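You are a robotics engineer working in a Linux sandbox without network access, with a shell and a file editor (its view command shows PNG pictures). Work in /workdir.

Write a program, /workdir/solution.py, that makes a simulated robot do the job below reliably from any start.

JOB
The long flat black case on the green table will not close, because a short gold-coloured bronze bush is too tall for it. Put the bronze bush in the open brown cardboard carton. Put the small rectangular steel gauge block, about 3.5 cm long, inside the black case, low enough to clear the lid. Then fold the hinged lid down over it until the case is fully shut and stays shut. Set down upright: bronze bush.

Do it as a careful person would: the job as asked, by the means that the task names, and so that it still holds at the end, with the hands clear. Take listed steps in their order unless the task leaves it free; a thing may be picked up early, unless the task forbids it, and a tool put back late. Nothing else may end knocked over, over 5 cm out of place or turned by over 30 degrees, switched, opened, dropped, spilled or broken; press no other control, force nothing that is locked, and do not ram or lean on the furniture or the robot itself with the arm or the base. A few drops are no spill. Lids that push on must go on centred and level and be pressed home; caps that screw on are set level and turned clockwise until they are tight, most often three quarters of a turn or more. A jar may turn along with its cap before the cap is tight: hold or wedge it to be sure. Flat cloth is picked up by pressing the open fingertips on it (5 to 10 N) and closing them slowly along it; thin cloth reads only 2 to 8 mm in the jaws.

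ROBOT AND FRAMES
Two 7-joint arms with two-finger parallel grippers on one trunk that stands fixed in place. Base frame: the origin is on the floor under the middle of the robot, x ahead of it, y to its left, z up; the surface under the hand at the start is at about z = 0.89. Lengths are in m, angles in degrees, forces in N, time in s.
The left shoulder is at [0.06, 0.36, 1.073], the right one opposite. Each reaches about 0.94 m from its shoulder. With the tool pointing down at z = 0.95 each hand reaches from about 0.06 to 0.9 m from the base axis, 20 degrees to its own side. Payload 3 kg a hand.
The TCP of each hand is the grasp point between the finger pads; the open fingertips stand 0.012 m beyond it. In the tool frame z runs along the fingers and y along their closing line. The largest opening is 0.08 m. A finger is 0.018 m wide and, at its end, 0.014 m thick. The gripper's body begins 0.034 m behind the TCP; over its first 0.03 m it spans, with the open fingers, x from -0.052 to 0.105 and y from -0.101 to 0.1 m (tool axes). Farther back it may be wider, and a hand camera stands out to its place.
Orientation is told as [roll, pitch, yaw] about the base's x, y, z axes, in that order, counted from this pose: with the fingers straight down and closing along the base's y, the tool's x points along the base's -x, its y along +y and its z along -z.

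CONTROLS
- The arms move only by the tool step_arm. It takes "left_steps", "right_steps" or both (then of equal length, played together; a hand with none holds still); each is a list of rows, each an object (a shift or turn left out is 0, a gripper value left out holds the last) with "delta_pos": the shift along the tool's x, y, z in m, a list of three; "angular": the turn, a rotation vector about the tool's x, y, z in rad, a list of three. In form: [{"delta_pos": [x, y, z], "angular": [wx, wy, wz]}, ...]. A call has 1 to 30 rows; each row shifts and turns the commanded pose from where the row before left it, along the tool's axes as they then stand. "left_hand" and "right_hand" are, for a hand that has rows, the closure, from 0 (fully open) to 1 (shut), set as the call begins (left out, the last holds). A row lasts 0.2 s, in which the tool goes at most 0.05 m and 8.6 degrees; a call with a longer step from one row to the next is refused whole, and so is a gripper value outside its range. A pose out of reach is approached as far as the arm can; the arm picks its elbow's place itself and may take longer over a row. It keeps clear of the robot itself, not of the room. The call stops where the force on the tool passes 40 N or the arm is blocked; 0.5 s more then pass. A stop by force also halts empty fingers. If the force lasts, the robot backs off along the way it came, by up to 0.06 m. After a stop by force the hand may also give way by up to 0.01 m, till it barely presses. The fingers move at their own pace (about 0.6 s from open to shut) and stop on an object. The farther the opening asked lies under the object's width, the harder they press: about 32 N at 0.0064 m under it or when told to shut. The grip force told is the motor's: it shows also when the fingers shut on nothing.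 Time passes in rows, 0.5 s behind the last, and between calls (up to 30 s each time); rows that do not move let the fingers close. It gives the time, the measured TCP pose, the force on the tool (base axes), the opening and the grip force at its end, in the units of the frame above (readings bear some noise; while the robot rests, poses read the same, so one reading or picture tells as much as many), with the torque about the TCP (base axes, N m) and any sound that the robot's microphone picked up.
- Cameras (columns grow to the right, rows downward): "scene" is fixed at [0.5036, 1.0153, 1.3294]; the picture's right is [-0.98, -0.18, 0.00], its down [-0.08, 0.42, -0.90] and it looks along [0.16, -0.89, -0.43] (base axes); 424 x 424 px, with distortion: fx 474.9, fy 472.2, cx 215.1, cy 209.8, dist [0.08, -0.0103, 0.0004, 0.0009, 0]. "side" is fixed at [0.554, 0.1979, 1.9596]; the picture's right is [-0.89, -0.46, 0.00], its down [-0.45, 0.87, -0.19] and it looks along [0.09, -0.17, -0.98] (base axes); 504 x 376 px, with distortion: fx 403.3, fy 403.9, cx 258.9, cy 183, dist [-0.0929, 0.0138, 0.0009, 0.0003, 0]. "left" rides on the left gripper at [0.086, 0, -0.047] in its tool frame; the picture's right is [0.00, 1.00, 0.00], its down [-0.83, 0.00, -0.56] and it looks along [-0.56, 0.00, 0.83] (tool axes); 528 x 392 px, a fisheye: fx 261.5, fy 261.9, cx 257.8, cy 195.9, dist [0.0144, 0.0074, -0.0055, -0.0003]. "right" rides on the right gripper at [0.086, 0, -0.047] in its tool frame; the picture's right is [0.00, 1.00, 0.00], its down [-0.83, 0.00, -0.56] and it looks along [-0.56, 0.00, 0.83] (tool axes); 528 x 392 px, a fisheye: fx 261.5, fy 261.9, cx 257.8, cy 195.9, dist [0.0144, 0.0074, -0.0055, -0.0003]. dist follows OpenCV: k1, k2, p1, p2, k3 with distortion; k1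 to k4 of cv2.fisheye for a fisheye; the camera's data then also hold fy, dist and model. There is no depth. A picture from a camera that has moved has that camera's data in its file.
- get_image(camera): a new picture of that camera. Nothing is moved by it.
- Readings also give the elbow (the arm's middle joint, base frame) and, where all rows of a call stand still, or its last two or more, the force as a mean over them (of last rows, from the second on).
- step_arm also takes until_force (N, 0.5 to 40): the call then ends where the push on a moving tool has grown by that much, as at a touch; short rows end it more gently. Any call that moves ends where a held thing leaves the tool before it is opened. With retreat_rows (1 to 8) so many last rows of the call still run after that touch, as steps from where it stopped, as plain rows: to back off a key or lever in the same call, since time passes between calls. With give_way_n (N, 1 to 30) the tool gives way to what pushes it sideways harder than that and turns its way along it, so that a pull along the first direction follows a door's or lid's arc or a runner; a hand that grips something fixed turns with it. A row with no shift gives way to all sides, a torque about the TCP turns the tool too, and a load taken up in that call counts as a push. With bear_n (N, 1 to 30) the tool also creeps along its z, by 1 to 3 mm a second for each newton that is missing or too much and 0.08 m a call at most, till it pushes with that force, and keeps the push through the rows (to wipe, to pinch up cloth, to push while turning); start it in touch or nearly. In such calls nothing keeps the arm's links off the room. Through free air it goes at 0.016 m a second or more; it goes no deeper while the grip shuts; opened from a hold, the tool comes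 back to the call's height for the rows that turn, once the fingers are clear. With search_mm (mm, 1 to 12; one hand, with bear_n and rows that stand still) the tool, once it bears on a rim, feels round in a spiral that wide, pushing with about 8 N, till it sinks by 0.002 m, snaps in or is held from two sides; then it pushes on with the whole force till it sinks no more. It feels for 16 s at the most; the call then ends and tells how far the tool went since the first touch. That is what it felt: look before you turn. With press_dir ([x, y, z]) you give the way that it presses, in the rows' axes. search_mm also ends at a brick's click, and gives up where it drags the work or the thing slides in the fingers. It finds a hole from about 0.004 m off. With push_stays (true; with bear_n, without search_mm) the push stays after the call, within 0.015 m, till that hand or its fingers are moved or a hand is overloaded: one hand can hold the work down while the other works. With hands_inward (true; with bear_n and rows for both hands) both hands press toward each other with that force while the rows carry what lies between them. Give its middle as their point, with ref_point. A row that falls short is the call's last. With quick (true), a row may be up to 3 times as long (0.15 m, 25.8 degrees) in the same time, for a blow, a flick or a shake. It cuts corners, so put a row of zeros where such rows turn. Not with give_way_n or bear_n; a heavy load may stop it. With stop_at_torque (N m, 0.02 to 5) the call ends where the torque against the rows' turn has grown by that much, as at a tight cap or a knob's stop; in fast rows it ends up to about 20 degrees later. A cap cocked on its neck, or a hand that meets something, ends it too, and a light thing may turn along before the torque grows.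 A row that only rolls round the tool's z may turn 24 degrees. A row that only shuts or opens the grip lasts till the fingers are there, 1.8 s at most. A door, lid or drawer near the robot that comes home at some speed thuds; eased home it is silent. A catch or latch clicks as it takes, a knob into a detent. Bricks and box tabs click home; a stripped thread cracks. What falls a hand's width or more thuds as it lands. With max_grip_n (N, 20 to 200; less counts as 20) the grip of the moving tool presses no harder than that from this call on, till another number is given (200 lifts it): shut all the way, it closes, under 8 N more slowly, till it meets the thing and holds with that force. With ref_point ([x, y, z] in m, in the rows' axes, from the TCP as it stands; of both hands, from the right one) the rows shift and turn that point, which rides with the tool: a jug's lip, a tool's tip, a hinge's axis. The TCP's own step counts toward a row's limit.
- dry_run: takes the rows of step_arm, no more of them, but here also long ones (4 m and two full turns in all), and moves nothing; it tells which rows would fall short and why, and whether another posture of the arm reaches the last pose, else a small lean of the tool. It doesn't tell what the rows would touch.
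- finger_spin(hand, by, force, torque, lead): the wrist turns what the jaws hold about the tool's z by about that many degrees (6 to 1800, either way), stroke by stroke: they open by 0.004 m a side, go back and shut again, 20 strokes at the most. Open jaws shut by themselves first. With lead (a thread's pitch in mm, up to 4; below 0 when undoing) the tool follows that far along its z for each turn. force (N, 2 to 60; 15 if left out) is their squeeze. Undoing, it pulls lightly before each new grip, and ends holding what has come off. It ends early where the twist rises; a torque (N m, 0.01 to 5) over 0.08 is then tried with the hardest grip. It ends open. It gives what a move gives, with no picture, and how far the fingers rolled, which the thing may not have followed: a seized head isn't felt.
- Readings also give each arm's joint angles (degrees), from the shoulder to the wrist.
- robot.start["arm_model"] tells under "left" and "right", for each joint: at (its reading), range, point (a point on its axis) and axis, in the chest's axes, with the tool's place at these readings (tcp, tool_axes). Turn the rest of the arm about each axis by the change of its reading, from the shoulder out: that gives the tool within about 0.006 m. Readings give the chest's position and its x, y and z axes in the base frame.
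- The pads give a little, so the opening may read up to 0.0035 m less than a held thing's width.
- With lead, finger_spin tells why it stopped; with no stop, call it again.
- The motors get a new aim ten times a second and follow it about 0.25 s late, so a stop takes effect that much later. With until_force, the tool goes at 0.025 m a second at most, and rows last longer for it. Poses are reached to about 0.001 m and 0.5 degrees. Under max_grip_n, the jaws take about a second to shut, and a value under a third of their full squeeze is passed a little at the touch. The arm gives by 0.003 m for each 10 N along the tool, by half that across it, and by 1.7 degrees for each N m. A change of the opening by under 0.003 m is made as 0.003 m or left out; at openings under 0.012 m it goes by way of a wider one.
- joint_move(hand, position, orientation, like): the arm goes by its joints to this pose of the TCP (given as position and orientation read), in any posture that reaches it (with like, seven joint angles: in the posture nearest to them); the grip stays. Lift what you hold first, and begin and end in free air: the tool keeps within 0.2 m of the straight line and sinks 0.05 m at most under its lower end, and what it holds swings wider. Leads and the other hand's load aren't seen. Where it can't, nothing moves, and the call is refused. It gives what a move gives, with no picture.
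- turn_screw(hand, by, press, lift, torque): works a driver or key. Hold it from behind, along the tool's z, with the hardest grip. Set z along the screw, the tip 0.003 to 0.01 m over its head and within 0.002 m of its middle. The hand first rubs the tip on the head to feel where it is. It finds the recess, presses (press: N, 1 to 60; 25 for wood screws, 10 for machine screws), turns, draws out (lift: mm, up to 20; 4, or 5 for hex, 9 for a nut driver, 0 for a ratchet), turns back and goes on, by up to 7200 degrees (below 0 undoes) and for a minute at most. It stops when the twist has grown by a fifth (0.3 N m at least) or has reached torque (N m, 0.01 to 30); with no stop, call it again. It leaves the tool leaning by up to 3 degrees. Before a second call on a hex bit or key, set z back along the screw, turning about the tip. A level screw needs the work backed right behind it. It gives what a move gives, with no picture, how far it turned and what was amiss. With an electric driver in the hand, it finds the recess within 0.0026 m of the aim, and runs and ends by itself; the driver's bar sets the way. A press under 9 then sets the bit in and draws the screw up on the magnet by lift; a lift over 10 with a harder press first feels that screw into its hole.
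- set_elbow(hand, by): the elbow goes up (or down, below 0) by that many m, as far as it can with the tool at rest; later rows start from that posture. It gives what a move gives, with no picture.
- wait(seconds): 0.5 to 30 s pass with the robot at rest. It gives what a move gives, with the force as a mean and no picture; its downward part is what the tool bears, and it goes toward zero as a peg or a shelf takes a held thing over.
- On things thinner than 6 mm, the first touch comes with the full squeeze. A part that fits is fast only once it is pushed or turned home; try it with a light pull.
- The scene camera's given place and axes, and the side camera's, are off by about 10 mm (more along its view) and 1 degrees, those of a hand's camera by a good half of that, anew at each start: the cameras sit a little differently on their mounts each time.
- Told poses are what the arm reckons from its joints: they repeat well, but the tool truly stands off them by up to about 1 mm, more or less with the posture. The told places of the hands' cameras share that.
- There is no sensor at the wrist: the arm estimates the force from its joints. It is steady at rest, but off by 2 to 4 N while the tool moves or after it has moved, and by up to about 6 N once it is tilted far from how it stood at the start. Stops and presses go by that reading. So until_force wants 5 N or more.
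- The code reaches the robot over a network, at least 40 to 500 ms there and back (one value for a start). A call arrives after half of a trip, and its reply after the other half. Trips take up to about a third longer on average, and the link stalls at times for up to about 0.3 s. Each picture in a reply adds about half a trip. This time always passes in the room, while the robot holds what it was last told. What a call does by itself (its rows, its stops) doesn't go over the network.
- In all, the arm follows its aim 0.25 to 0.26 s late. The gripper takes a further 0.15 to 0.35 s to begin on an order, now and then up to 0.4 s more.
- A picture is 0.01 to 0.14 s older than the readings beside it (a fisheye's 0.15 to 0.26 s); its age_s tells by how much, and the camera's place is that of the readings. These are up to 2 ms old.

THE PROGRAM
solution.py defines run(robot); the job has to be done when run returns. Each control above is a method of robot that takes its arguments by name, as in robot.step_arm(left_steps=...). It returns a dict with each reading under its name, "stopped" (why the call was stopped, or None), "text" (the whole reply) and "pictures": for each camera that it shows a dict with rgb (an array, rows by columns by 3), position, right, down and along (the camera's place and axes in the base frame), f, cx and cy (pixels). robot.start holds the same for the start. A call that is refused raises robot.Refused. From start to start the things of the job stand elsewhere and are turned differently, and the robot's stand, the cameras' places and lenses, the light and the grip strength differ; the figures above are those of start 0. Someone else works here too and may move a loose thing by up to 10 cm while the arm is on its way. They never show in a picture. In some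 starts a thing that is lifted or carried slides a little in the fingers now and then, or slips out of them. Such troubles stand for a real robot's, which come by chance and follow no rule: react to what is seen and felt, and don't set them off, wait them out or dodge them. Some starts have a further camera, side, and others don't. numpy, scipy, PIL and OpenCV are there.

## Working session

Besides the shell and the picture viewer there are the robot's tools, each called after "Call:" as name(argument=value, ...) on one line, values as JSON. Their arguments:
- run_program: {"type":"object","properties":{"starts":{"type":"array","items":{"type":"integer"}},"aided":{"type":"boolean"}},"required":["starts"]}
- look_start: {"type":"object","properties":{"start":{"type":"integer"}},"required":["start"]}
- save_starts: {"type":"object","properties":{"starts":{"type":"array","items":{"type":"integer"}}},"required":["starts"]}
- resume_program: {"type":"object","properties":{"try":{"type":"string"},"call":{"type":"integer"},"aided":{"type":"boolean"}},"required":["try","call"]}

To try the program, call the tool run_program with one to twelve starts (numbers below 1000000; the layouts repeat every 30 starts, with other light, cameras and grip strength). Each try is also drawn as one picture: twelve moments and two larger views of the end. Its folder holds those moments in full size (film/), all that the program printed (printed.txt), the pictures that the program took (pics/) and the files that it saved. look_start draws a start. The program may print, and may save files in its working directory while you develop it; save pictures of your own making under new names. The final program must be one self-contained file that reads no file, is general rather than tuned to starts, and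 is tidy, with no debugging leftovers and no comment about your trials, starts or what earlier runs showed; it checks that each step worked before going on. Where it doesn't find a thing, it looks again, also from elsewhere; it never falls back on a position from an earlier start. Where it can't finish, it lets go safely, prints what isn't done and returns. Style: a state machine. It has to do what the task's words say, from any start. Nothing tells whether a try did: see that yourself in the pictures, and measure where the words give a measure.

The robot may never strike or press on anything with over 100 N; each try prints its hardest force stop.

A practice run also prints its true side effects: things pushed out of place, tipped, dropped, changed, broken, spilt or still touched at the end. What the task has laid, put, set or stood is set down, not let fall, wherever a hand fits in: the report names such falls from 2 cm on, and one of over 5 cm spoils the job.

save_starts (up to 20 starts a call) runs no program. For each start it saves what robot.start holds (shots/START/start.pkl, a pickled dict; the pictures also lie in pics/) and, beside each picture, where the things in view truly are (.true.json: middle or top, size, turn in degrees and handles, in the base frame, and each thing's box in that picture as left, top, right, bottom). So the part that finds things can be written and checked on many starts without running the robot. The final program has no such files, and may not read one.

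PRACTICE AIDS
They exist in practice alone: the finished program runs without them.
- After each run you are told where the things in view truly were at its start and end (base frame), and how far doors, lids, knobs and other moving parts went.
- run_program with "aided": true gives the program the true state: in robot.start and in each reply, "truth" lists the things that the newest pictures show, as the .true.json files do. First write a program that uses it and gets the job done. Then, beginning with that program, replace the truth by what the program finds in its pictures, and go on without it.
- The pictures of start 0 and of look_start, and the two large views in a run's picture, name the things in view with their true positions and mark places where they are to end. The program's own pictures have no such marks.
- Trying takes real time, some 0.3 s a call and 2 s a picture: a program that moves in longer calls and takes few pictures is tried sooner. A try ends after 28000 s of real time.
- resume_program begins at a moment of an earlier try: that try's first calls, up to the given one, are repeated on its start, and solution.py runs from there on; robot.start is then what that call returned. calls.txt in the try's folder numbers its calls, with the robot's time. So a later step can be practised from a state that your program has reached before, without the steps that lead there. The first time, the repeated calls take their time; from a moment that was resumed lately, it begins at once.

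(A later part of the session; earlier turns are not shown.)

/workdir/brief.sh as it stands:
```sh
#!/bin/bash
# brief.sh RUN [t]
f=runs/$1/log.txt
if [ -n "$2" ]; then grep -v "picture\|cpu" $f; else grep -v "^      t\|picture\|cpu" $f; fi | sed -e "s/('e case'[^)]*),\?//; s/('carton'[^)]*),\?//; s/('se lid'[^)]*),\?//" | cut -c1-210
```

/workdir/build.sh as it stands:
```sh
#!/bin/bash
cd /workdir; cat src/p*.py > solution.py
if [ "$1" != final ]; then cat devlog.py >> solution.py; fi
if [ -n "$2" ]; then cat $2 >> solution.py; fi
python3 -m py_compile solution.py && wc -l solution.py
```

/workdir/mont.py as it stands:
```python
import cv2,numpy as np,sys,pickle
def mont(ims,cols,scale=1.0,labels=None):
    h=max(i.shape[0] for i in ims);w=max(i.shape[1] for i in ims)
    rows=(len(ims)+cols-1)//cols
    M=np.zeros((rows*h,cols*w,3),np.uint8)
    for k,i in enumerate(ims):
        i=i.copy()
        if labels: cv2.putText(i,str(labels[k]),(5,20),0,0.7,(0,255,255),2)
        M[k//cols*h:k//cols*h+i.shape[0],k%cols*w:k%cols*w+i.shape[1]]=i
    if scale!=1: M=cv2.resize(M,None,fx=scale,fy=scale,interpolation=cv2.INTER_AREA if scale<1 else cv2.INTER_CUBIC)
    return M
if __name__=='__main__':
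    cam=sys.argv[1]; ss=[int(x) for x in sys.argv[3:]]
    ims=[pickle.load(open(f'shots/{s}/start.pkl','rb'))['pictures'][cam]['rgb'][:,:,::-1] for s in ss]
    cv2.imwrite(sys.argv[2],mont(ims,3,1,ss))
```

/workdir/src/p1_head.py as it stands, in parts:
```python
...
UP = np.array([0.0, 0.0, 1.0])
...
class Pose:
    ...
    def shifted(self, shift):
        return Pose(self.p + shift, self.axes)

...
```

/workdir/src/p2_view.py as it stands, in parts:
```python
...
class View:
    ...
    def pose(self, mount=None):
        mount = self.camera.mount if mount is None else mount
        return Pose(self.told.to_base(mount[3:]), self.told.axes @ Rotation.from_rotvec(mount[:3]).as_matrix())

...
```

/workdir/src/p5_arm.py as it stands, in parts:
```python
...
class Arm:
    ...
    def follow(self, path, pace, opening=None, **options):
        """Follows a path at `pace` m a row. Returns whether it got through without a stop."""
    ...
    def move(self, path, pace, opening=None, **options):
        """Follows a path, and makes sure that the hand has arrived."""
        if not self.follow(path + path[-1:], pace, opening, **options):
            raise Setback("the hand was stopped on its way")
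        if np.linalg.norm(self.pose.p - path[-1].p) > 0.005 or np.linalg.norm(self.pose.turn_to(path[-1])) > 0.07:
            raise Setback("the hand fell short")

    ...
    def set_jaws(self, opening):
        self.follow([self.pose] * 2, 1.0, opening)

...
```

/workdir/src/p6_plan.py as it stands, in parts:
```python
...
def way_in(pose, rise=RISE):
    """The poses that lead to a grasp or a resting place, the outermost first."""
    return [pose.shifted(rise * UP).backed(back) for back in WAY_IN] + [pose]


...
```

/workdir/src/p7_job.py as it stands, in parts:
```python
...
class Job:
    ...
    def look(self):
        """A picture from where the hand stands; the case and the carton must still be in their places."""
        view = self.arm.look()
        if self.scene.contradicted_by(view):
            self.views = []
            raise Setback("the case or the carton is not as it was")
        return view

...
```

```bash
cd /workdir && ./brief.sh 011_start55 t | tail -120; ls runs/011_start55 runs/011_start55/*/ | head -80; cat runs/011_start55/printed.txt
```

```text
      t164.3 l 15 [0.6337, 0.2455, 1.0147] [0.1, -12.3, 10.0] F [-0.8, 0.2, 1.6] w 0.0802 j7 29.3 el1.38  
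    search [('Bush[0.6351, 0.2458, 10.0, 0.893, 1.0, 0.0]', 0.88), ('Bush[0.6079, 0.4108, 10.0, 0.893, 0.0, 0.0]', 0.61), ('Bush[0.4634, 0.1908, -81.25, 0.89, 0.0, 0.0]', 0.06)]
    truth [('e bush', [0.635, 0.245, 0.905], -147.0, 0), (' block', [0.756, -0.249, 0.897], 90.0, 0),   ]
SEARCH step 1
    search [('Block[0.7557, -0.2479, 178.75, 0.89, 0.014]', 0.83), ('Block[0.9196, -0.2715, 90.0, 0.89, 0.014]', 0.33), ('Block[0.6517, -0.1705, 108.75, 0.894, 0.014]', 0.18)]
INSPECT step 1
      t172.5 l 27 [0.3866, 0.512, 1.2503] [0.0, -0.2, -0.3] F [0.2, 1.5, 2.0] w 0.0802 j7 -22.8 el1.38  
      t179.2 r 30 [0.757, -0.178, 1.0241] [0.0, -0.1, 89.6] F [0.7, -0.7, 0.2] w 0.0794 j7 -62.7 el1.27  
      t180.1 r 1 [0.757, -0.178, 1.0242] [0.0, -0.1, 89.6] F [0.4, -0.7, 0.1] w 0.0794 j7 -62.7 el1.28  
      t184.0 r 14 [0.7562, -0.2876, 1.0735] [-0.2, -11.8, 90.1] F [1.5, 2.2, 1.1] w 0.0794 j7 -78.3 el1.30  
    search [('Block[0.7552, -0.2479, 181.25, 0.89, 0.014]', 0.8), ('Block[0.853, -0.3047, 8.75, 0.89, 0.009]', 0.52), ('Block[0.7797, -0.1979, 0.0, 0.894, 0.014]', -1.0)]
    truth [('e bush', [0.635, 0.245, 0.905], -147.0, 0), (' block', [0.756, -0.249, 0.897], 90.0, 0),   ]
PLAN step 1
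GRASP step 1
    grip right [ 0.7553 -0.2519  0.908 ] closing 1 lean -35->-35 open 0.057 skew 0 cost 1.70 direct True
      t191.8 r 30 [0.7561, -0.2838, 1.0197] [-0.4, 34.9, -88.9] F [1.0, -0.5, -0.4] w 0.0566 j7 77.4 el1.30  
      t193.7 r 6 [0.7561, -0.2843, 0.9677] [-0.2, 34.9, -88.6] F [2.7, 1.9, 1.5] w 0.0566 j7 75.1 el1.28  
    confirm Block[0.7552, -0.2479, 181.25, 0.89, 0.014] -1.0
      t197.6 r 6 [0.7554, -0.2513, 0.9084] [0.0, 35.2, -88.8] F [1.3, 1.9, 0.6] w 0.0566 j7 73.9 el1.26  
      t199.6 r 2 [0.7554, -0.2513, 0.9085] [0.0, 35.2, -88.8] F [1.1, 1.9, 0.5] w 0.0338 j7 73.9 el1.26  
      t202.1 r 9 [0.7563, -0.2834, 0.9675] [0.0, 35.2, -88.8] F [0.3, 0.0, 0.2] w 0.0338 j7 74.7 el1.28  
CARRY step 1
      t208.9 r 30 [0.6673, -0.1477, 1.0597] [-11.1, 26.6, 70.1] F [-0.3, 1.5, -0.4] w 0.0338 j7 -31.9 el1.32  
      t210.6 r 10 [0.6555, -0.1304, 1.0513] [0.0, 35.4, 93.1] F [-0.7, 0.9, 0.4] w 0.0 j7 -48.5 el1.31 stopped in row 6 (right hand): the held thing left the tool; the comma thud
    !! Setback('the part has slipped out of the fingers')
RECOVER step 1
      t211.7 r 2 [0.6554, -0.1304, 1.0515] [-0.1, 35.3, 93.1] F [-1.2, 1.2, -0.2] w 0.0 j7 -48.5 el1.31  
INSPECT step 1
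      t215.5 r 12 [0.6287, -0.0584, 1.0044] [0.1, 15.3, 109.9] F [1.5, 0.7, 0.8] w 0.0802 j7 -59.8 el1.32  
      t219.2 r 13 [0.6482, -0.1093, 1.0284] [0.0, -12.0, 110.3] F [0.8, 2.7, 0.3] w 0.0802 j7 -82.7 el1.33  
    search [('Block[0.667, -0.1368, 17.5, 0.894, 0.009]', 0.82), ('Block[0.5395, -0.1168, 76.25, 0.89, 0.014]', 0.21), ('Block[0.5415, -0.2064, 0.0, 0.894, 0.014]', -1.0)]
    truth [('e bush', [0.635, 0.245, 0.905], -147.0, 0), (' block', [0.667, -0.139, 0.898], 91.0, 90),   ]
PLAN step 1
      t227.2 r 30 [0.3851, -0.5122, 1.2474] [0.1, 0.0, -0.3] F [1.7, 0.8, -0.3] w 0.0802 j7 -42.3 el1.36  
      t228.1 r 1 [0.3849, -0.5123, 1.2475] [0.1, 0.0, -0.3] F [1.1, 0.5, 0.2] w 0.0802 j7 -42.3 el1.36  
GRASP step 1
    grip left [ 0.6672 -0.1408  0.9103] closing 4 lean 9->9 open 0.059 skew 0 cost 1.63 direct True
      t235.2 l 30 [0.6135, -0.0108, 1.0301] [-1.1, -6.9, -77.4] F [-1.7, 1.8, 1.0] w 0.0589 j7 -43.4 el1.34  
      t237.8 l 10 [0.6664, -0.1315, 0.9784] [-0.1, -9.0, -86.2] F [-2.4, 0.6, 2.4] w 0.0589 j7 -44.9 el1.23  
    confirm Block[0.6681, -0.1383, 16.25, 0.894, 0.009] 0.88
      t241.8 l 6 [0.6667, -0.1405, 0.9104] [-0.1, -9.0, -86.7] F [0.0, 2.4, 2.4] w 0.0589 j7 -45.1 el1.20  
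      t243.8 l 2 [0.6668, -0.1405, 0.9106] [-0.1, -9.0, -86.7] F [-0.1, 2.6, 2.3] w 0.0357 j7 -45.1 el1.20  
      t246.2 l 9 [0.6663, -0.1326, 0.9789] [-0.1, -9.0, -86.7] F [-0.8, 0.4, 4.1] w 0.0255 j7 -45.4 el1.23 stopped in row 9 (left hand): the held thing left the tool; the comman 
    !! Setback('the hand was stopped on its way')
RECOVER step 1
      t247.3 l 2 [0.6662, -0.1327, 0.9799] [-0.1, -9.0, -86.7] F [-1.2, 1.8, 2.9] w 0.0 j7 -45.4 el1.23  
    !! Setback('the part has slipped out of the fingers')
RECOVER step 1
      t248.3 l 2 [0.6662, -0.1327, 0.9798] [-0.1, -9.0, -86.7] F [-1.2, 1.8, 2.9] w 0.0 j7 -45.4 el1.23  
INSPECT step 1
      t256.0 l 30 [0.4382, 0.3915, 1.199] [-1.8, -1.1, -25.3] F [-0.9, 2.1, 1.8] w 0.0802 j7 -32.0 el1.38  
      t258.7 l 10 [0.3861, 0.5125, 1.2497] [0.2, -0.1, 0.0] F [-2.9, 1.2, 1.6] w 0.0802 j7 -21.8 el1.38  
      t265.4 r 30 [0.6984, -0.0936, 1.0026] [0.0, 14.9, 49.9] F [0.1, 0.2, 1.5] w 0.0802 j7 -8.7 el1.23  
      t266.6 r 3 [0.6983, -0.0936, 1.0038] [0.0, 14.9, 49.8] F [-0.1, 0.1, 1.3] w 0.0802 j7 -8.7 el1.24  
      t273.0 r 26 [0.6445, -0.1295, 1.0274] [0.3, -12.2, 170.0] F [0.9, 0.8, 0.9] w 0.0802 j7 -121.0 el1.24  
    search [('Block[0.6635, -0.1439, 20.0, 0.894, 0.009]', 0.8), ('Block[0.5398, -0.1127, 90.0, 0.89, 0.014]', 0.24), ('Block[0.6143, -0.0607, -11.25, 0.89, 0.014]', 0.1)]
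    truth [('e bush', [0.635, 0.245, 0.905], -147.0, 0), (' block', [0.663, -0.146, 0.898], -87.0, 90),   ]
PLAN step 1
      t280.9 r 30 [0.3975, -0.4963, 1.2391] [0.0, 0.3, 8.9] F [0.6, 0.7, 1.2] w 0.0802 j7 0.9 el1.32  
      t282.8 r 6 [0.3863, -0.5135, 1.2486] [0.3, -0.2, 0.1] F [2.5, 0.7, 0.3] w 0.0802 j7 8.5 el1.31  
GRASP step 1
    grip left [ 0.6635 -0.144   0.9103] closing 6 lean 9->9 open 0.059 skew 0 cost 1.03 direct True
      t289.9 l 30 [0.6102, -0.0148, 1.0326] [-0.9, -7.3, -75.2] F [-0.6, 4.4, 1.3] w 0.0589 j7 -40.7 el1.34  
      t292.6 l 10 [0.6629, -0.1364, 0.9827] [-0.1, -9.0, -84.0] F [-1.5, 1.7, 2.0] w 0.0589 j7 -42.1 el1.23  
    confirm Block[0.6642, -0.1447, 16.25, 0.894, 0.009] 0.87
      t296.6 l 6 [0.6625, -0.1444, 0.9099] [-0.1, -9.0, -84.0] F [0.0, 1.0, 0.8] w 0.0589 j7 -41.7 el1.20  
      t298.7 l 2 [0.6631, -0.144, 0.9098] [0.1, -9.2, -84.1] F [2.0, 1.3, 1.0] w 0.035 j7 -41.8 el1.21  
      t301.2 l 9 [0.6624, -0.1355, 0.9796] [-0.2, -8.9, -84.0] F [-0.3, 1.1, 1.9] w 0.035 j7 -42.1 el1.23  
CARRY step 1
      t303.7 l 9 [0.6573, -0.1574, 0.9797] [0.2, -9.3, -86.9] F [-0.3, 2.7, 0.4] w 0.035 j7 -43.5 el1.22  
SET_DOWN step 1
      t306.0 l 5 [0.6567, -0.1635, 0.9424] [-0.2, -8.9, -86.8] F [-1.3, 1.1, 3.4] w 0.0 j7 -43.2 el1.20 stopped in row 3 (left hand): the held thing left the tool; the comman 
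    !! Setback('the part has slipped out of the fingers')
RECOVER step 1
      t307.7 l 5 [0.6564, -0.1577, 0.98] [-0.2, -8.9, -86.8] F [-1.7, 2.3, 0.9] w 0.0 j7 -43.4 el1.22  
INSPECT step 1
      t315.1 l 30 [0.4432, 0.3703, 1.1928] [-1.6, -1.0, -28.6] F [-0.4, 2.3, 0.7] w 0.0794 j7 -32.5 el1.39  
      t318.0 l 11 [0.3862, 0.5119, 1.2504] [0.2, -0.2, -0.3] F [-3.5, 0.3, 1.5] w 0.0794 j7 -21.8 el1.38  
      t324.7 r 30 [0.7053, -0.1046, 1.0036] [0.0, 15.0, 49.9] F [1.0, 2.1, 1.2] w 0.0802 j7 -41.2 el1.23  
      t325.7 r 2 [0.7052, -0.1047, 1.0036] [0.0, 15.0, 49.9] F [0.8, 1.9, 1.4] w 0.0802 j7 -41.3 el1.23  
      t329.1 r 11 [0.6718, -0.1466, 1.0124] [0.0, 0.0, 50.2] F [-0.1, 0.3, 0.6] w 0.0802 j7 -47.8 el1.32  
    search [('Block[0.6553, -0.1615, 157.5, 0.894, 0.009]', 0.8), ('Block[0.5827, -0.2095, 0.0, 0.894, 0.014]', -1.0), ('Block[0.8067, -0.1555, 0.0, 0.89, 0.014]', -1.0)]
    truth [('e bush', [0.635, 0.245, 0.905], -147.0, 0), (' block', [0.655, -0.163, 0.898], -89.0, 90),   ]
PLAN step 1
      t337.1 r 30 [0.3856, -0.5117, 1.2501] [-0.1, 0.2, 0.0] F [1.8, 1.6, 1.8] w 0.0802 j7 9.7 el1.31  
GRASP step 1
    grip left [ 0.6553 -0.1615  0.9112] closing -22 lean 18->18 open 0.057 skew 0 cost 0.66 direct True
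      t344.2 l 30 [0.6123, -0.0219, 1.0303] [-3.5, -14.3, -98.7] F [-0.9, 0.6, 2.3] w 0.0574 j7 -71.8 el1.33  
      t346.9 l 10 [0.6647, -0.1452, 0.9788] [-0.4, -18.3, -112.0] F [-1.7, 2.1, 3.1] w 0.0574 j7 -77.1 el1.21  
    confirm Block[0.6572, -0.1615, 160.0, 0.894, 0.009] 0.77
      t350.9 l 6 [0.6552, -0.1615, 0.9115] [0.4, -18.1, -112.7] F [-1.0, 0.1, 2.5] w 0.0574 j7 -77.6 el1.19  
      t352.9 l 2 [0.6551, -0.1615, 0.9114] [0.3, -18.1, -112.7] F [-1.1, 0.1, 2.5] w 0.0338 j7 -77.6 el1.19  
      t355.4 l 9 [0.6627, -0.1459, 0.9785] [-0.2, -17.8, -112.6] F [-1.0, 1.1, 0.7] w 0.0338 j7 -77.1 el1.21  
CARRY step 1
      t358.9 l 14 [0.6528, -0.1497, 0.9785] [0.5, -18.2, -75.2] F [0.3, 1.9, 1.2] w 0.0338 j7 -40.1 el1.26  
SET_DOWN step 1
      t362.2 l 5 [0.6571, -0.166, 0.9258] [-0.2, -18.0, -75.0] F [0.1, 1.9, 0.8] w 0.0338 j7 -39.7 el1.23  
      t365.6 l 14 [0.6575, -0.1663, 0.9113] [-0.2, -18.0, -75.0] F [-0.3, 1.7, 3.5] w 0.0338 j7 -39.8 el1.22 stopped in row 14 (left hand): the force on the tool changed by as muc 
      t367.1 l 2 [0.6575, -0.1664, 0.9112] [-0.2, -18.0, -75.0] F [-0.3, 1.8, 2.9] w 0.0566 j7 -39.8 el1.22  
      t369.6 l 9 [0.6523, -0.1496, 0.9786] [-0.2, -18.0, -74.5] F [1.7, 1.4, 0.7] w 0.0566 j7 -39.3 el1.26  
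INSPECT step 1
      t376.8 l 30 [0.4371, 0.3874, 1.199] [-2.4, -2.2, -24.2] F [-2.2, 0.8, 0.3] w 0.0798 j7 -27.5 el1.38  
      t379.5 l 10 [0.3866, 0.5115, 1.25] [0.3, -0.3, -0.4] F [-0.6, 1.2, 0.7] w 0.0798 j7 -18.4 el1.38  
      t386.2 r 30 [0.7074, -0.1076, 1.0036] [0.1, 15.0, 50.0] F [0.8, 1.5, 0.0] w 0.0802 j7 -41.9 el1.23  
      t387.3 r 2 [0.7073, -0.1077, 1.0038] [0.1, 15.0, 50.0] F [0.8, 1.4, 0.1] w 0.0802 j7 -41.9 el1.23  
      t390.6 r 11 [0.6718, -0.149, 1.0129] [-0.1, 0.2, 50.1] F [0.1, 0.8, 0.2] w 0.0802 j7 -48.5 el1.32  
    search [('Block[0.6568, -0.1672, 13.75, 0.894, 0.014]', 0.79), ('Block[0.7735, -0.1963, 0.0, 0.894, 0.014]', -1.0), ('Block[0.8075, -0.1583, 0.0, 0.89, 0.014]', -1.0)]
    truth [('e bush', [0.635, 0.245, 0.905], -147.0, 0), (' block', [0.658, -0.168, 0.898], -87.0, 90),   ]
SHUT_LID step 2
      t395.7 r 17 [0.6628, -0.2823, 1.0493] [-0.2, -0.2, 93.1] F [1.5, 0.6, 0.2] w 0.0 j7 -97.8 el1.36  
      t406.2 r 24 [0.6572, -0.1464, 0.9486] [0.2, 0.1, 93.0] F [1.7, 2.6, 1.5] w 0.0 j7 -90.3 el1.31  
      t407.7 r 4 [0.657, -0.1461, 0.9374] [0.2, 0.0, 93.0] F [0.3, 1.2, 3.7] w 0.0 j7 -90.9 el1.31  
      t408.8 r 2 [0.657, -0.1456, 0.9356] [0.1, 0.0, 93.0] F [-0.9, 1.2, 6.2] w 0.0 j7 -91.1 el1.31  
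      t409.9 r 2 [0.6573, -0.1455, 0.9321] [0.1, 0.0, 93.1] F [-1.4, 1.5, 6.7] w 0.0 j7 -91.2 el1.31  click
      t412.1 r 8 [0.657, -0.1464, 1.0085] [0.2, 0.0, 92.6] F [0.0, -0.4, 0.5] w 0.0 j7 -87.2 el1.33  
CHECK_LID step 2
      t416.1 r 13 [0.6574, -0.087, 1.0963] [0.1, 15.1, 90.2] F [1.8, 1.1, 1.6] w 0.0802 j7 -73.6 el1.31  
    truth [('e bush', [0.635, 0.245, 0.905], -147.0, 0), (' block', [0.658, -0.168, 0.898], -81.0, 90),   ]
END step 3
      t423.1 r 30 [0.3852, -0.5112, 1.2496] [-0.2, -0.2, 0.0] F [0.8, 0.4, 0.0] w 0.0802 j7 9.5 el1.31  
runs/011_start55:
calls.txt
data.pkl
film
film.png
log.txt
pics
printed.txt
solution.py

runs/011_start55/film/:
00_0s.png
01_24s.png
02_56s.png
03_84s.png
04_118s.png
05_143s.png
06_179s.png
07_216s.png
08_256s.png
09_306s.png
10_366s.png
11_423s.png

runs/011_start55/pics/:
000_left.json
000_left.png
000_right.json
000_right.png
000_scene.json
000_scene.png
000_side.json
000_side.png
004_right.json
004_right.png
007_right.json
007_right.png
009_right.json
009_right.png
014_left.json
014_left.png
016_left.json
016_left.png
019_left.json
019_left.png
025_right.json
025_right.png
027_right.json
027_right.png
033_left.json
033_left.png
041_right.json
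041_right.png
043_right.json
043_right.png
046_right.json
046_right.png
052_right.json
052_right.png
063_left.json
063_left.png
066_left.json
066_left.png
071_right.json
071_right.png
073_right.json
073_right.png
077_right.json
077_right.png
087_right.json
087_right.png
089_right.json
089_right.png
095_left.json
095_left.png
107_right.json
107_right.png
110_right.json
110_right.png
116_left.json
grasp: the bronze bush is no longer where it was
carry: the part has slipped out of the fingers
grasp: the hand was stopped on its way
recover: the part has slipped out of the fingers
set_down: the part has slipped out of the fingers
The job is done.
t 423.1 pictures 35 surveys 1
```

```bash
cd /workdir && sed -n 95,135p runs/011_start55/calls.txt | cut -c1-200; ls runs; grep -l "slipped" runs/*/log.txt; cat dev.py | head -60; cat t_all.py
```

```text
95 303.9 s get_image
96 306.0 s step_arm
97 307.7 s step_arm
98 315.1 s step_arm
99 318.0 s step_arm
100 324.7 s step_arm
101 325.7 s step_arm
102 325.9 s get_image
103 329.1 s step_arm
104 329.2 s get_image
105 337.1 s step_arm
106 344.2 s step_arm
107 346.9 s step_arm
108 347.0 s get_image
109 350.9 s step_arm
110 352.9 s step_arm
111 355.4 s step_arm
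112 358.9 s step_arm
113 359.1 s get_image
114 362.2 s step_arm
115 365.6 s step_arm
116 367.1 s step_arm
117 369.6 s step_arm
118 376.8 s step_arm
119 379.5 s step_arm
120 386.2 s step_arm
121 387.3 s step_arm
122 387.5 s get_image
123 390.6 s step_arm
124 390.8 s get_image
125 395.7 s step_arm
126 395.9 s get_image
127 406.2 s step_arm
128 407.7 s step_arm
129 408.8 s step_arm
130 409.9 s step_arm
131 412.1 s step_arm
132 416.1 s step_arm
133 416.3 s get_image
134 423.1 s step_arm
003_start0
004_start0
005_start0
005_start1
005_start11
005_start12
005_start16
005_start7
006_start0
007_start0
008_start31
008_start33
008_start41
008_start42
008_start43
008_start46
008_start48
008_start55
009_start62
009_start65
009_start69
009_start70
009_start75
009_start77
009_start80
009_start89
010_start104
010_start109
010_start112
010_start116
010_start118
010_start94
010_start96
010_start98
011_start41
011_start51
011_start53
011_start54
011_start55
011_start57
011_start70
011_start78
runs/008_start41/log.txt
runs/008_start55/log.txt
runs/009_start62/log.txt
runs/009_start70/log.txt
runs/009_start80/log.txt
runs/009_start89/log.txt
runs/010_start98/log.txt
runs/011_start41/log.txt
runs/011_start54/log.txt
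runs/011_start55/log.txt
import glob,pickle,time,sys
exec(''.join(open(f).read() for f in sorted(glob.glob('/workdir/src/p*.py'))))
from mont import mont
SIDES=('left','right')
def load_views(f):
    D=pickle.load(open(f,'rb'))[0];cams={s:Camera() for s in SIDES};T={}
    V=[View(cams[d[0]],d[1],Pose(d[2],d[3]),0.08) for d in D]
    for d in D:
        for t in d[4]: T[t['name']]=t
    return V,cams,T
def load_cal(f):
    import os
    V,cams,T=load_views(f);m=f.replace('/s','/m')
    if not os.path.exists(m):
        calibrate(V[:8]);pickle.dump({s:cams[s].mount for s in SIDES},open(m,'wb'))
    for s,x in pickle.load(open(m,'rb')).items(): cams[s].mount=x
    return V,cams,T
def err(th,t,off,per): return 'None' if th is None else '(%.1f %.1f %.1f)'%((th.x-t['centre'][0])*1e3,(th.y-t['centre'][1])*1e3,wrap(th.yaw-t['yaw']-off,per))
def load_run(r):
    D=pickle.load(open(f'/workdir/runs/{r}/data.pkl','rb'));cams={s:Camera() for s in SIDES}
    for s,m in D['mounts'].items(): cams[s].mount=m
    class L:
        def __init__(s): s.c={}
        def __len__(s): return len(D['views'])
        def __getitem__(s,i):
            if isinstance(i,slice): return [s[k] for k in range(len(s))[i]]
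            if i not in s.c:
                d=D['views'][i];v=View(cams[d['side']],d['pic'],Pose(d['p'],d['axes']),d['opening'],d['load']);v.truth=d['truth'];v.d=d;s.c[i]=v
            return s.c[i]
    return L(),D
def crop(v,p,half=35,scale=4,gamma=.7,label=''):
    u,w=np.round(v.project(np.array(p))).astype(int);im=np.pad(v.lens['rgb'],((300,300),(300,300),(0,0)))
    im=im[w+300-half:w+300+half,u+300-half:u+300+half,::-1]
    if im.shape[:2]!=(2*half,2*half): im=np.zeros((2*half,2*half,3),np.uint8)
    im=cv2.resize((255*(im/255)**gamma).astype(np.uint8),None,fx=scale,fy=scale,interpolation=cv2.INTER_CUBIC)
    cv2.putText(im,label,(3,14),0,.45,(255,255,255));return im
def scene_of(V,W=None):
    W=W or V[:8];case=find_case(W);return Scene.seen_in(W,case,find_carton(W,case.solids()))
from t_plan import *
import multiprocessing as mp,io,contextlib,os
def scenes():
    seen={}
    for r in sorted(glob.glob('runs/0*_start*/data.pkl')):
        r=r.split('/')[1]
        if r>='006' and r[:3]!='007': seen.setdefault(int(r[9:])%30,r)
    return [seen[k] for k in sorted(seen)]
def job(r):
    V,D=load_run(r);J=Job(Fake(D['start']));f=f'/tmp/scene_{r}.pkl'
    if not os.path.exists(f): pickle.dump(scene_of(V),open(f,'wb'))
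    J.scene=pickle.load(open(f,'rb'));J.use=lambda a:setattr(J,'arm',a);J.T=D['views'][7]['truth'];return J
def plan(J,b):
    J.part=b
    with contextlib.redirect_stdout(io.StringIO()): st=J.plan()
    return st
def work(r):
    J=job(r);J.step=1;t=J.T['gauge block'];b=Block(*t['centre'][:2],t['yaw']+90);out=''
    st=plan(J,b)
    if st.name in('GRASP','SWING_LID'):
        S=J.wanted;c,a,g=J.planner.transfer(S,b,J.spots(S,J.direct),J.direct)
        out='%s lid %.0f direct %d cost %.1f lean %.0f skew %.0f w %.0f'%(a.side,J.wanted.case.lid,J.direct,c,g.lean,g.held.yaw-b.yaw,g.widths[0]*1e3+5)
        drop=g.pose.backed(0.04).p
    else: out=st.name;drop=b.frame.p
    rng=np.random.default_rng(1);bad=[]
    for k in range(int(sys.argv[1])):
        while True:
            p=drop+rng.normal(0,0.02,3);q=Block(p[0],p[1],rng.uniform(0,180),height=rng.choice(BLOCK_SIDES,p=(.7,.3)))
            if J.scene.on_open_table(q.solids()[0]*(1,1,0)+TABLE_Z*UP,0.0).all(): break
        if plan(J,q).name not in('GRASP','SWING_LID'): bad.append((round(q.x,3),round(q.y,3),round(q.yaw),q.height))
    print(r,int(r[9:])%30,t['centre'][:2],out,'| bad',len(bad),flush=True)
    return r,bad
if __name__=='__main__':
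    pickle.dump(mp.Pool().map(work,scenes(),1),open('/tmp/bad.pkl','wb'))
```

```bash
cd /workdir && cat > exp4.py <<'EOF'


def run(robot):
    arm = Arm(robot, "left")
    print(arm.pose.p, arm.opening)
    goal = Pose(np.array([0.6555, -0.125, 0.9113]), arm.pose.axes)
    arm.move([way_in(goal)[0]], 0.02)
    arm.move(way_in(goal)[1:-1], 0.02, until_force=10)
    arm.follow([goal.shifted(-0.006 * UP)], 0.0015, until_force=6)
    print(arm.pose.p)
    arm.set_jaws(0.057)
    arm.move(way_in(goal)[-2::-1], 0.012)
    arm.look()
EOF
./build.sh final exp4.py
```

```text
1791 solution.py
```

Call:
resume_program(try="011_start55", call=113, aided=true)

```text
start 55: the program ran to its end; ended at 369 s after 6 calls; force stops 0; side effects: gauge block was let fall 5 cm into its place; picture: runs/012_start55/film.png
truly, at the start (base frame, m): bronze bush middle [0.659, -0.165, 0.906], turned 90.0 degrees; parts carton top [0.666, 0.236, 0.893], turned 130.0 degrees; gauge block middle [0.756, -0.249, 0.897], turned 90.0 degrees; gauge case top [0.659, -0.165, 0.894], turned 93.0 degrees; gauge case lid middle [0.664, -0.234, 0.955], turned to 105.0 degrees (shut 0.0, open 105.0); open parts carton middle [0.666, 0.236, 0.92], turned 130.0 degrees; marker pen middle [0.734, 0.163, 0.902], turned 153.0 degrees; red clipboard clip middle [0.573, -0.282, 0.901], turned to -0.0 degrees (shut 0.0, open 28.0); red clipboard middle [0.559, -0.412, 0.896], turned 84.0 degrees; job list sheet middle [0.559, -0.425, 0.893], its own corners [[0.441, -0.549, 0.893], [0.65, -0.57, 0.893], [0.677, -0.301, 0.893], [0.468, -0.281, 0.893]], 100% lying open; black gauge case middle [0.659, -0.165, 0.899], turned 93.0 degrees
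truly, at the end (base frame, m): bronze bush middle [0.635, 0.245, 0.905], turned -147.0 degrees; parts carton top [0.666, 0.236, 0.893], turned 130.0 degrees; gauge block middle [0.657, -0.14, 0.898], turned 92.0 degrees; gauge case top [0.659, -0.165, 0.894], turned 93.0 degrees; gauge case lid middle [0.664, -0.234, 0.955], turned to 105.0 degrees (shut 0.0, open 105.0); black gauge case middle [0.659, -0.165, 0.899], turned 93.0 degrees; red clipboard clip middle [0.573, -0.282, 0.901], turned to -0.0 degrees (shut 0.0, open 28.0); stores slip middle [0.859, -0.198, 0.89], its own corners [[0.912, -0.246, 0.89], [0.896, -0.137, 0.89], [0.807, -0.149, 0.89], [0.823, -0.258, 0.89]], 100% lying open; marker pen middle [0.734, 0.163, 0.902], turned 153.0 degrees; red clipboard middle [0.559, -0.412, 0.896], turned 84.0 degrees; job list sheet middle [0.559, -0.425, 0.893], its own corners [[0.441, -0.549, 0.893], [0.65, -0.57, 0.893], [0.677, -0.301, 0.893], [0.468, -0.281, 0.893]], 100% lying open; open parts carton middle [0.666, 0.236, 0.92], turned 130.0 degrees; packing list sheet middle [0.861, -0.441, 0.89], its own corners [[0.943, -0.285, 0.89], [0.73, -0.323, 0.891], [0.778, -0.597, 0.89], [0.991, -0.56, 0.89]], 100% lying open; water bottle middle [1.051, -0.22, 0.991], turned 90.0 degrees; lid middle [1.051, -0.22, 1.09], turned 90.0 degrees
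truly, parts that move: gauge case lid turns from 0 (shut) to 105 (open) degrees: 105 at the start, 105 to 105 on the way, 105 at the end; red clipboard clip turns from 0 (shut) to 28 (open) degrees: -0 at the start, -0 to -0 on the way, -0 at the end
[ 0.6529 -0.1498  0.9785] 0.0338
[ 0.656  -0.1257  0.9251]
```

```bash
cd /workdir && cat > exp4.py <<'EOF'


def run(robot):
    arm = Arm(robot, "left")
    print(arm.pose.p, arm.opening)
    goal = Pose(np.array([0.6535, -0.095, 0.9113]), arm.pose.axes)
    arm.move([way_in(goal)[0]], 0.02)
    arm.move(way_in(goal)[1:-1], 0.02, until_force=10)
    for _ in range(4):
        arm.follow([goal.shifted(-0.006 * UP)], 0.0015, until_force=6)
        print(arm.pose.p, arm.force)
        if arm.pose.p[2] < goal.p[2] + 0.002: break
    arm.set_jaws(0.057)
    arm.move(way_in(goal)[-2::-1], 0.012)
    arm.look()
EOF
./build.sh final exp4.py; cat runs/012_start55/calls.txt | tail
```

```text
1793 solution.py
110 352.9 s step_arm
111 355.4 s step_arm
112 358.9 s step_arm
113 359.1 s get_image
114 360.6 s step_arm
115 363.7 s step_arm
116 365.2 s step_arm
117 366.7 s step_arm
118 369.0 s step_arm
119 369.1 s get_image
```

Call:
resume_program(try="011_start55", call=113, aided=true)

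```text
start 55: the program ran to its end; ended at 372 s after 6 calls; force stops 0; side effects: gauge block was let fall 5 cm into its place; picture: runs/013_start55/film.png
truly, at the start (base frame, m): bronze bush middle [0.659, -0.165, 0.906], turned 90.0 degrees; parts carton top [0.666, 0.236, 0.893], turned 130.0 degrees; gauge block middle [0.756, -0.249, 0.897], turned 90.0 degrees; gauge case top [0.659, -0.165, 0.894], turned 93.0 degrees; gauge case lid middle [0.664, -0.234, 0.955], turned to 105.0 degrees (shut 0.0, open 105.0); open parts carton middle [0.666, 0.236, 0.92], turned 130.0 degrees; marker pen middle [0.734, 0.163, 0.902], turned 153.0 degrees; red clipboard clip middle [0.573, -0.282, 0.901], turned to -0.0 degrees (shut 0.0, open 28.0); red clipboard middle [0.559, -0.412, 0.896], turned 84.0 degrees; job list sheet middle [0.559, -0.425, 0.893], its own corners [[0.441, -0.549, 0.893], [0.65, -0.57, 0.893], [0.677, -0.301, 0.893], [0.468, -0.281, 0.893]], 100% lying open; black gauge case middle [0.659, -0.165, 0.899], turned 93.0 degrees
truly, at the end (base frame, m): bronze bush middle [0.635, 0.245, 0.905], turned -147.0 degrees; parts carton top [0.666, 0.236, 0.893], turned 130.0 degrees; gauge block middle [0.654, -0.097, 0.894], turned 50.0 degrees; gauge case top [0.659, -0.166, 0.894], turned 93.0 degrees; gauge case lid middle [0.664, -0.234, 0.955], turned to 105.0 degrees (shut 0.0, open 105.0); black gauge case middle [0.659, -0.166, 0.899], turned 93.0 degrees; red clipboard clip middle [0.573, -0.282, 0.901], turned to -0.0 degrees (shut 0.0, open 28.0); stores slip middle [0.859, -0.198, 0.89], its own corners [[0.912, -0.246, 0.89], [0.896, -0.137, 0.89], [0.807, -0.149, 0.89], [0.823, -0.258, 0.89]],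 100% lying open; marker pen middle [0.734, 0.163, 0.902], turned 153.0 degrees; open parts carton middle [0.666, 0.236, 0.92], turned 130.0 degrees; red clipboard middle [0.559, -0.412, 0.896], turned 84.0 degrees; job list sheet middle [0.559, -0.425, 0.893], its own corners [[0.441, -0.549, 0.893], [0.65, -0.57, 0.893], [0.677, -0.301, 0.893], [0.468, -0.281, 0.893]], 100% lying open; water bottle middle [1.051, -0.22, 0.991], turned 90.0 degrees; packing list sheet middle [0.861, -0.441, 0.89], its own corners [[0.943, -0.285, 0.89], [0.73, -0.323, 0.891], [0.778, -0.597, 0.89], [0.991, -0.56, 0.89]], 100% lying open; lid middle [1.051, -0.22, 1.09], turned 90.0 degrees; drawing sheet middle [1.085, 0.02, 0.975], its own corners [[1.198, 0.155, 0.966], [0.982, 0.162, 0.962], [0.972, -0.115, 0.976], [1.188, -0.123, 0.977]], 100% lying open
truly, parts that move: gauge case lid turns from 0 (shut) to 105 (open) degrees: 105 at the start, 105 to 105 on the way, 105 at the end; red clipboard clip turns from 0 (shut) to 28 (open) degrees: -0 at the start, -0 to -0 on the way, -0 at the end
[ 0.6528 -0.1498  0.9781] 0.0338
[ 0.6535 -0.095   0.9071] [-2.   1.1  5.7]
```

```bash
cd /workdir && ls runs/013_start55/pics runs/013_start55/film; cat runs/013_start55/calls.txt | tail -7; python3 - <<'EOF'
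import cv2,glob,numpy as np
a=cv2.imread(sorted(glob.glob('runs/013_start55/pics/*left.png'))[-1]);b=cv2.imread(sorted(glob.glob('runs/012_start55/pics/*left.png'))[-1])
im=np.hstack([a,b]);im=(255*(im/255)**0.6).astype(np.uint8)
cv2.imwrite('/tmp/a.png',cv2.resize(im,None,fx=1.6,fy=1.6,interpolation=cv2.INTER_CUBIC))
EOF
```

```text
runs/013_start55/film:
00_359s.png
01_359s.png
02_359s.png
03_359s.png
04_359s.png
05_359s.png
06_372s.png
07_372s.png
08_372s.png
09_372s.png
10_372s.png
11_372s.png

runs/013_start55/pics:
144_left.json
144_left.png
150_left.json
150_left.png
113 359.1 s get_image
114 360.8 s step_arm
115 363.9 s step_arm
116 367.4 s step_arm
117 368.9 s step_arm
118 371.4 s step_arm
119 371.5 s get_image
```

View /tmp/a.png

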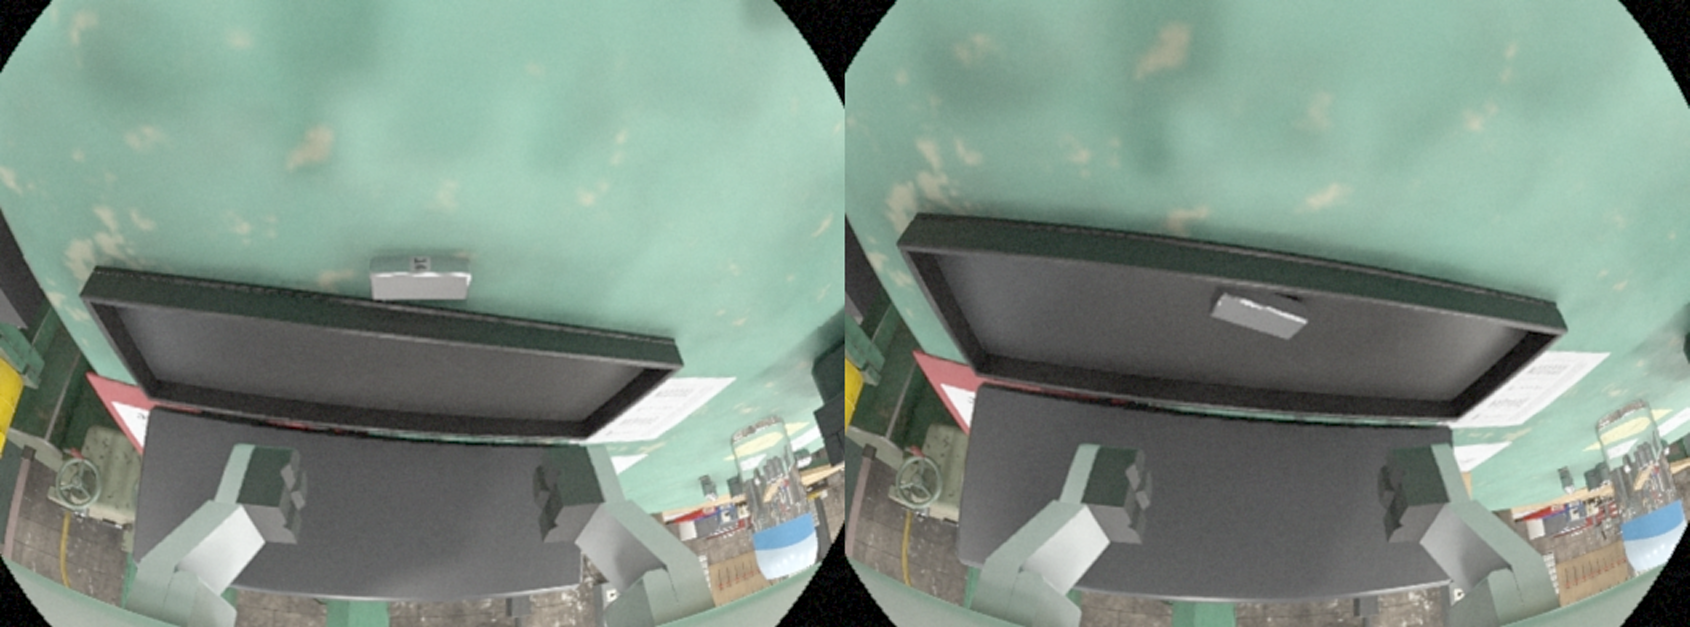

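```bash
cd /workdir && cat > exp4.py <<'EOF'


def run(robot):
    robot.wait(seconds=2)
EOF
./build.sh final exp4.py; grep -n "210.6\|211.7\|246.2\|248.3\|306.0\|307.7" runs/011_start55/calls.txt
```

```text
1782 solution.py
63:63 210.6 s step_arm
64:64 211.7 s step_arm
76:76 246.2 s step_arm
78:78 248.3 s step_arm
96:96 306.0 s step_arm
97:97 307.7 s step_arm
```

Call:
resume_program(try="011_start55", call=64)

```text
start 55: the program ran to its end; ended at 214 s after 1 calls; force stops 0; side effects: none; picture: runs/014_start55/film.png
truly, at the start (base frame, m): bronze bush middle [0.659, -0.165, 0.906], turned 90.0 degrees; parts carton top [0.666, 0.236, 0.893], turned 130.0 degrees; gauge block middle [0.756, -0.249, 0.897], turned 90.0 degrees; gauge case top [0.659, -0.165, 0.894], turned 93.0 degrees; gauge case lid middle [0.664, -0.234, 0.955], turned to 105.0 degrees (shut 0.0, open 105.0); open parts carton middle [0.666, 0.236, 0.92], turned 130.0 degrees; marker pen middle [0.734, 0.163, 0.902], turned 153.0 degrees; red clipboard clip middle [0.573, -0.282, 0.901], turned to -0.0 degrees (shut 0.0, open 28.0); red clipboard middle [0.559, -0.412, 0.896], turned 84.0 degrees; job list sheet middle [0.559, -0.425, 0.893], its own corners [[0.441, -0.549, 0.893], [0.65, -0.57, 0.893], [0.677, -0.301, 0.893], [0.468, -0.281, 0.893]], 100% lying open; black gauge case middle [0.659, -0.165, 0.899], turned 93.0 degrees
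truly, at the end (base frame, m): bronze bush middle [0.635, 0.245, 0.905], turned -147.0 degrees; parts carton top [0.666, 0.236, 0.893], turned 130.0 degrees; gauge block middle [0.667, -0.139, 0.898], turned 91.0 degrees; gauge case top [0.659, -0.165, 0.894], turned 93.0 degrees; gauge case lid middle [0.664, -0.234, 0.955], turned to 105.0 degrees (shut 0.0, open 105.0); black gauge case middle [0.659, -0.165, 0.899], turned 93.0 degrees; red clipboard clip middle [0.573, -0.282, 0.901], turned to -0.0 degrees (shut 0.0, open 28.0); stores slip middle [0.859, -0.198, 0.89], its own corners [[0.912, -0.246, 0.89], [0.896, -0.137, 0.89], [0.807, -0.149, 0.89], [0.823, -0.258, 0.89]], 100% lying open; red clipboard middle [0.559, -0.412, 0.896], turned 84.0 degrees; marker pen middle [0.734, 0.163, 0.902], turned 153.0 degrees; job list sheet middle [0.559, -0.425, 0.893], its own corners [[0.441, -0.549, 0.893], [0.65, -0.57, 0.893], [0.677, -0.301, 0.893], [0.468, -0.281, 0.893]], 100% lying open; open parts carton middle [0.666, 0.236, 0.92], turned 130.0 degrees; packing list sheet middle [0.861, -0.441, 0.89], its own corners [[0.943, -0.285, 0.89], [0.73, -0.323, 0.891], [0.778, -0.597, 0.89], [0.991, -0.56, 0.89]], 100% lying open; lid middle [1.051, -0.22, 1.09], turned 90.0 degrees; water bottle middle [1.051, -0.22, 0.991], turned 90.0 degrees
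truly, parts that move: gauge case lid turns from 0 (shut) to 105 (open) degrees: 105 at the start, 105 to 105 on the way, 105 at the end; red clipboard clip turns from 0 (shut) to 28 (open) degrees: -0 at the start, -0 to -0 on the way, -0 at the end
```

Call:
resume_program(try="011_start55", call=78)

```text
start 55: the program ran to its end; ended at 251 s after 1 calls; force stops 0; side effects: gauge block is still touched; picture: runs/015_start55/film.png
truly, at the start (base frame, m): bronze bush middle [0.659, -0.165, 0.906], turned 90.0 degrees; parts carton top [0.666, 0.236, 0.893], turned 130.0 degrees; gauge block middle [0.756, -0.249, 0.897], turned 90.0 degrees; gauge case top [0.659, -0.165, 0.894], turned 93.0 degrees; gauge case lid middle [0.664, -0.234, 0.955], turned to 105.0 degrees (shut 0.0, open 105.0); open parts carton middle [0.666, 0.236, 0.92], turned 130.0 degrees; marker pen middle [0.734, 0.163, 0.902], turned 153.0 degrees; red clipboard clip middle [0.573, -0.282, 0.901], turned to -0.0 degrees (shut 0.0, open 28.0); red clipboard middle [0.559, -0.412, 0.896], turned 84.0 degrees; job list sheet middle [0.559, -0.425, 0.893], its own corners [[0.441, -0.549, 0.893], [0.65, -0.57, 0.893], [0.677, -0.301, 0.893], [0.468, -0.281, 0.893]], 100% lying open; black gauge case middle [0.659, -0.165, 0.899], turned 93.0 degrees
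truly, at the end (base frame, m): bronze bush middle [0.635, 0.245, 0.905], turned -147.0 degrees; parts carton top [0.666, 0.236, 0.893], turned 130.0 degrees; gauge block middle [0.666, -0.131, 0.968], turned -56.0 degrees; gauge case top [0.659, -0.165, 0.894], turned 93.0 degrees; gauge case lid middle [0.664, -0.234, 0.955], turned to 105.0 degrees (shut 0.0, open 105.0); black gauge case middle [0.659, -0.165, 0.899], turned 93.0 degrees; red clipboard clip middle [0.573, -0.282, 0.901], turned to -0.0 degrees (shut 0.0, open 28.0); stores slip middle [0.859, -0.198, 0.89], its own corners [[0.912, -0.246, 0.89], [0.896, -0.137, 0.89], [0.807, -0.149, 0.89], [0.823, -0.258, 0.89]], 100% lying open; red clipboard middle [0.559, -0.412, 0.896], turned 84.0 degrees; marker pen middle [0.734, 0.163, 0.902], turned 153.0 degrees; job list sheet middle [0.559, -0.425, 0.893], its own corners [[0.441, -0.549, 0.893], [0.65, -0.57, 0.893], [0.677, -0.301, 0.893], [0.468, -0.281, 0.893]], 100% lying open; packing list sheet middle [0.861, -0.441, 0.89], its own corners [[0.943, -0.285, 0.89], [0.73, -0.323, 0.891], [0.778, -0.597, 0.89], [0.991, -0.56, 0.89]], 100% lying open; open parts carton middle [0.666, 0.236, 0.92], turned 130.0 degrees; water bottle middle [1.051, -0.22, 0.991], turned 90.0 degrees; lid middle [1.051, -0.22, 1.09], turned 90.0 degrees; drawing sheet middle [1.085, 0.02, 0.975], its own corners [[1.198, 0.155, 0.966], [0.982, 0.162, 0.962], [0.972, -0.115, 0.976], [1.188, -0.123, 0.977]], 100% lying open
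truly, parts that move: gauge case lid turns from 0 (shut) to 105 (open) degrees: 105 at the start, 105 to 105 on the way, 105 at the end; red clipboard clip turns from 0 (shut) to 28 (open) degrees: -0 at the start, -0 to -0 on the way, -0 at the end
```

Call:
resume_program(try="011_start55", call=97)

```text
start 55: the program ran to its end; ended at 312 s after 1 calls; force stops 0; side effects: gauge block was dropped, not set down; gauge block was let fall 6 cm into its place; picture: runs/016_start55/film.png
truly, at the start (base frame, m): bronze bush middle [0.659, -0.165, 0.906], turned 90.0 degrees; parts carton top [0.666, 0.236, 0.893], turned 130.0 degrees; gauge block middle [0.756, -0.249, 0.897], turned 90.0 degrees; gauge case top [0.659, -0.165, 0.894], turned 93.0 degrees; gauge case lid middle [0.664, -0.234, 0.955], turned to 105.0 degrees (shut 0.0, open 105.0); open parts carton middle [0.666, 0.236, 0.92], turned 130.0 degrees; marker pen middle [0.734, 0.163, 0.902], turned 153.0 degrees; red clipboard clip middle [0.573, -0.282, 0.901], turned to -0.0 degrees (shut 0.0, open 28.0); red clipboard middle [0.559, -0.412, 0.896], turned 84.0 degrees; job list sheet middle [0.559, -0.425, 0.893], its own corners [[0.441, -0.549, 0.893], [0.65, -0.57, 0.893], [0.677, -0.301, 0.893], [0.468, -0.281, 0.893]], 100% lying open; black gauge case middle [0.659, -0.165, 0.899], turned 93.0 degrees
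truly, at the end (base frame, m): bronze bush middle [0.635, 0.245, 0.905], turned -147.0 degrees; parts carton top [0.666, 0.236, 0.893], turned 130.0 degrees; gauge block middle [0.679, -0.126, 0.898], turned 94.0 degrees; gauge case top [0.66, -0.164, 0.894], turned 93.0 degrees; gauge case lid middle [0.665, -0.232, 0.955], turned to 105.0 degrees (shut 0.0, open 105.0); black gauge case middle [0.66, -0.164, 0.899], turned 93.0 degrees; red clipboard clip middle [0.573, -0.282, 0.901], turned to -0.0 degrees (shut 0.0, open 28.0); stores slip middle [0.859, -0.198, 0.89], its own corners [[0.912, -0.246, 0.89], [0.896, -0.137, 0.89], [0.807, -0.149, 0.89], [0.823, -0.258, 0.89]], 100% lying open; red clipboard middle [0.559, -0.412, 0.896], turned 84.0 degrees; job list sheet middle [0.559, -0.425, 0.893], its own corners [[0.441, -0.549, 0.893], [0.65, -0.57, 0.893], [0.677, -0.301, 0.893], [0.468, -0.281, 0.893]], 100% lying open; marker pen middle [0.734, 0.163, 0.902], turned 153.0 degrees; packing list sheet middle [0.861, -0.441, 0.89], its own corners [[0.943, -0.285, 0.89], [0.73, -0.323, 0.891], [0.778, -0.597, 0.89], [0.991, -0.56, 0.89]], 100% lying open; water bottle middle [1.051, -0.22, 0.991], turned 90.0 degrees; open parts carton middle [0.666, 0.236, 0.92], turned 130.0 degrees; lid middle [1.051, -0.22, 1.09], turned 90.0 degrees
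truly, parts that move: gauge case lid turns from 0 (shut) to 105 (open) degrees: 105 at the start, 105 to 105 on the way, 105 at the end; red clipboard clip turns from 0 (shut) to 28 (open) degrees: -0 at the start, -0 to -0 on the way, -0 at the end
```

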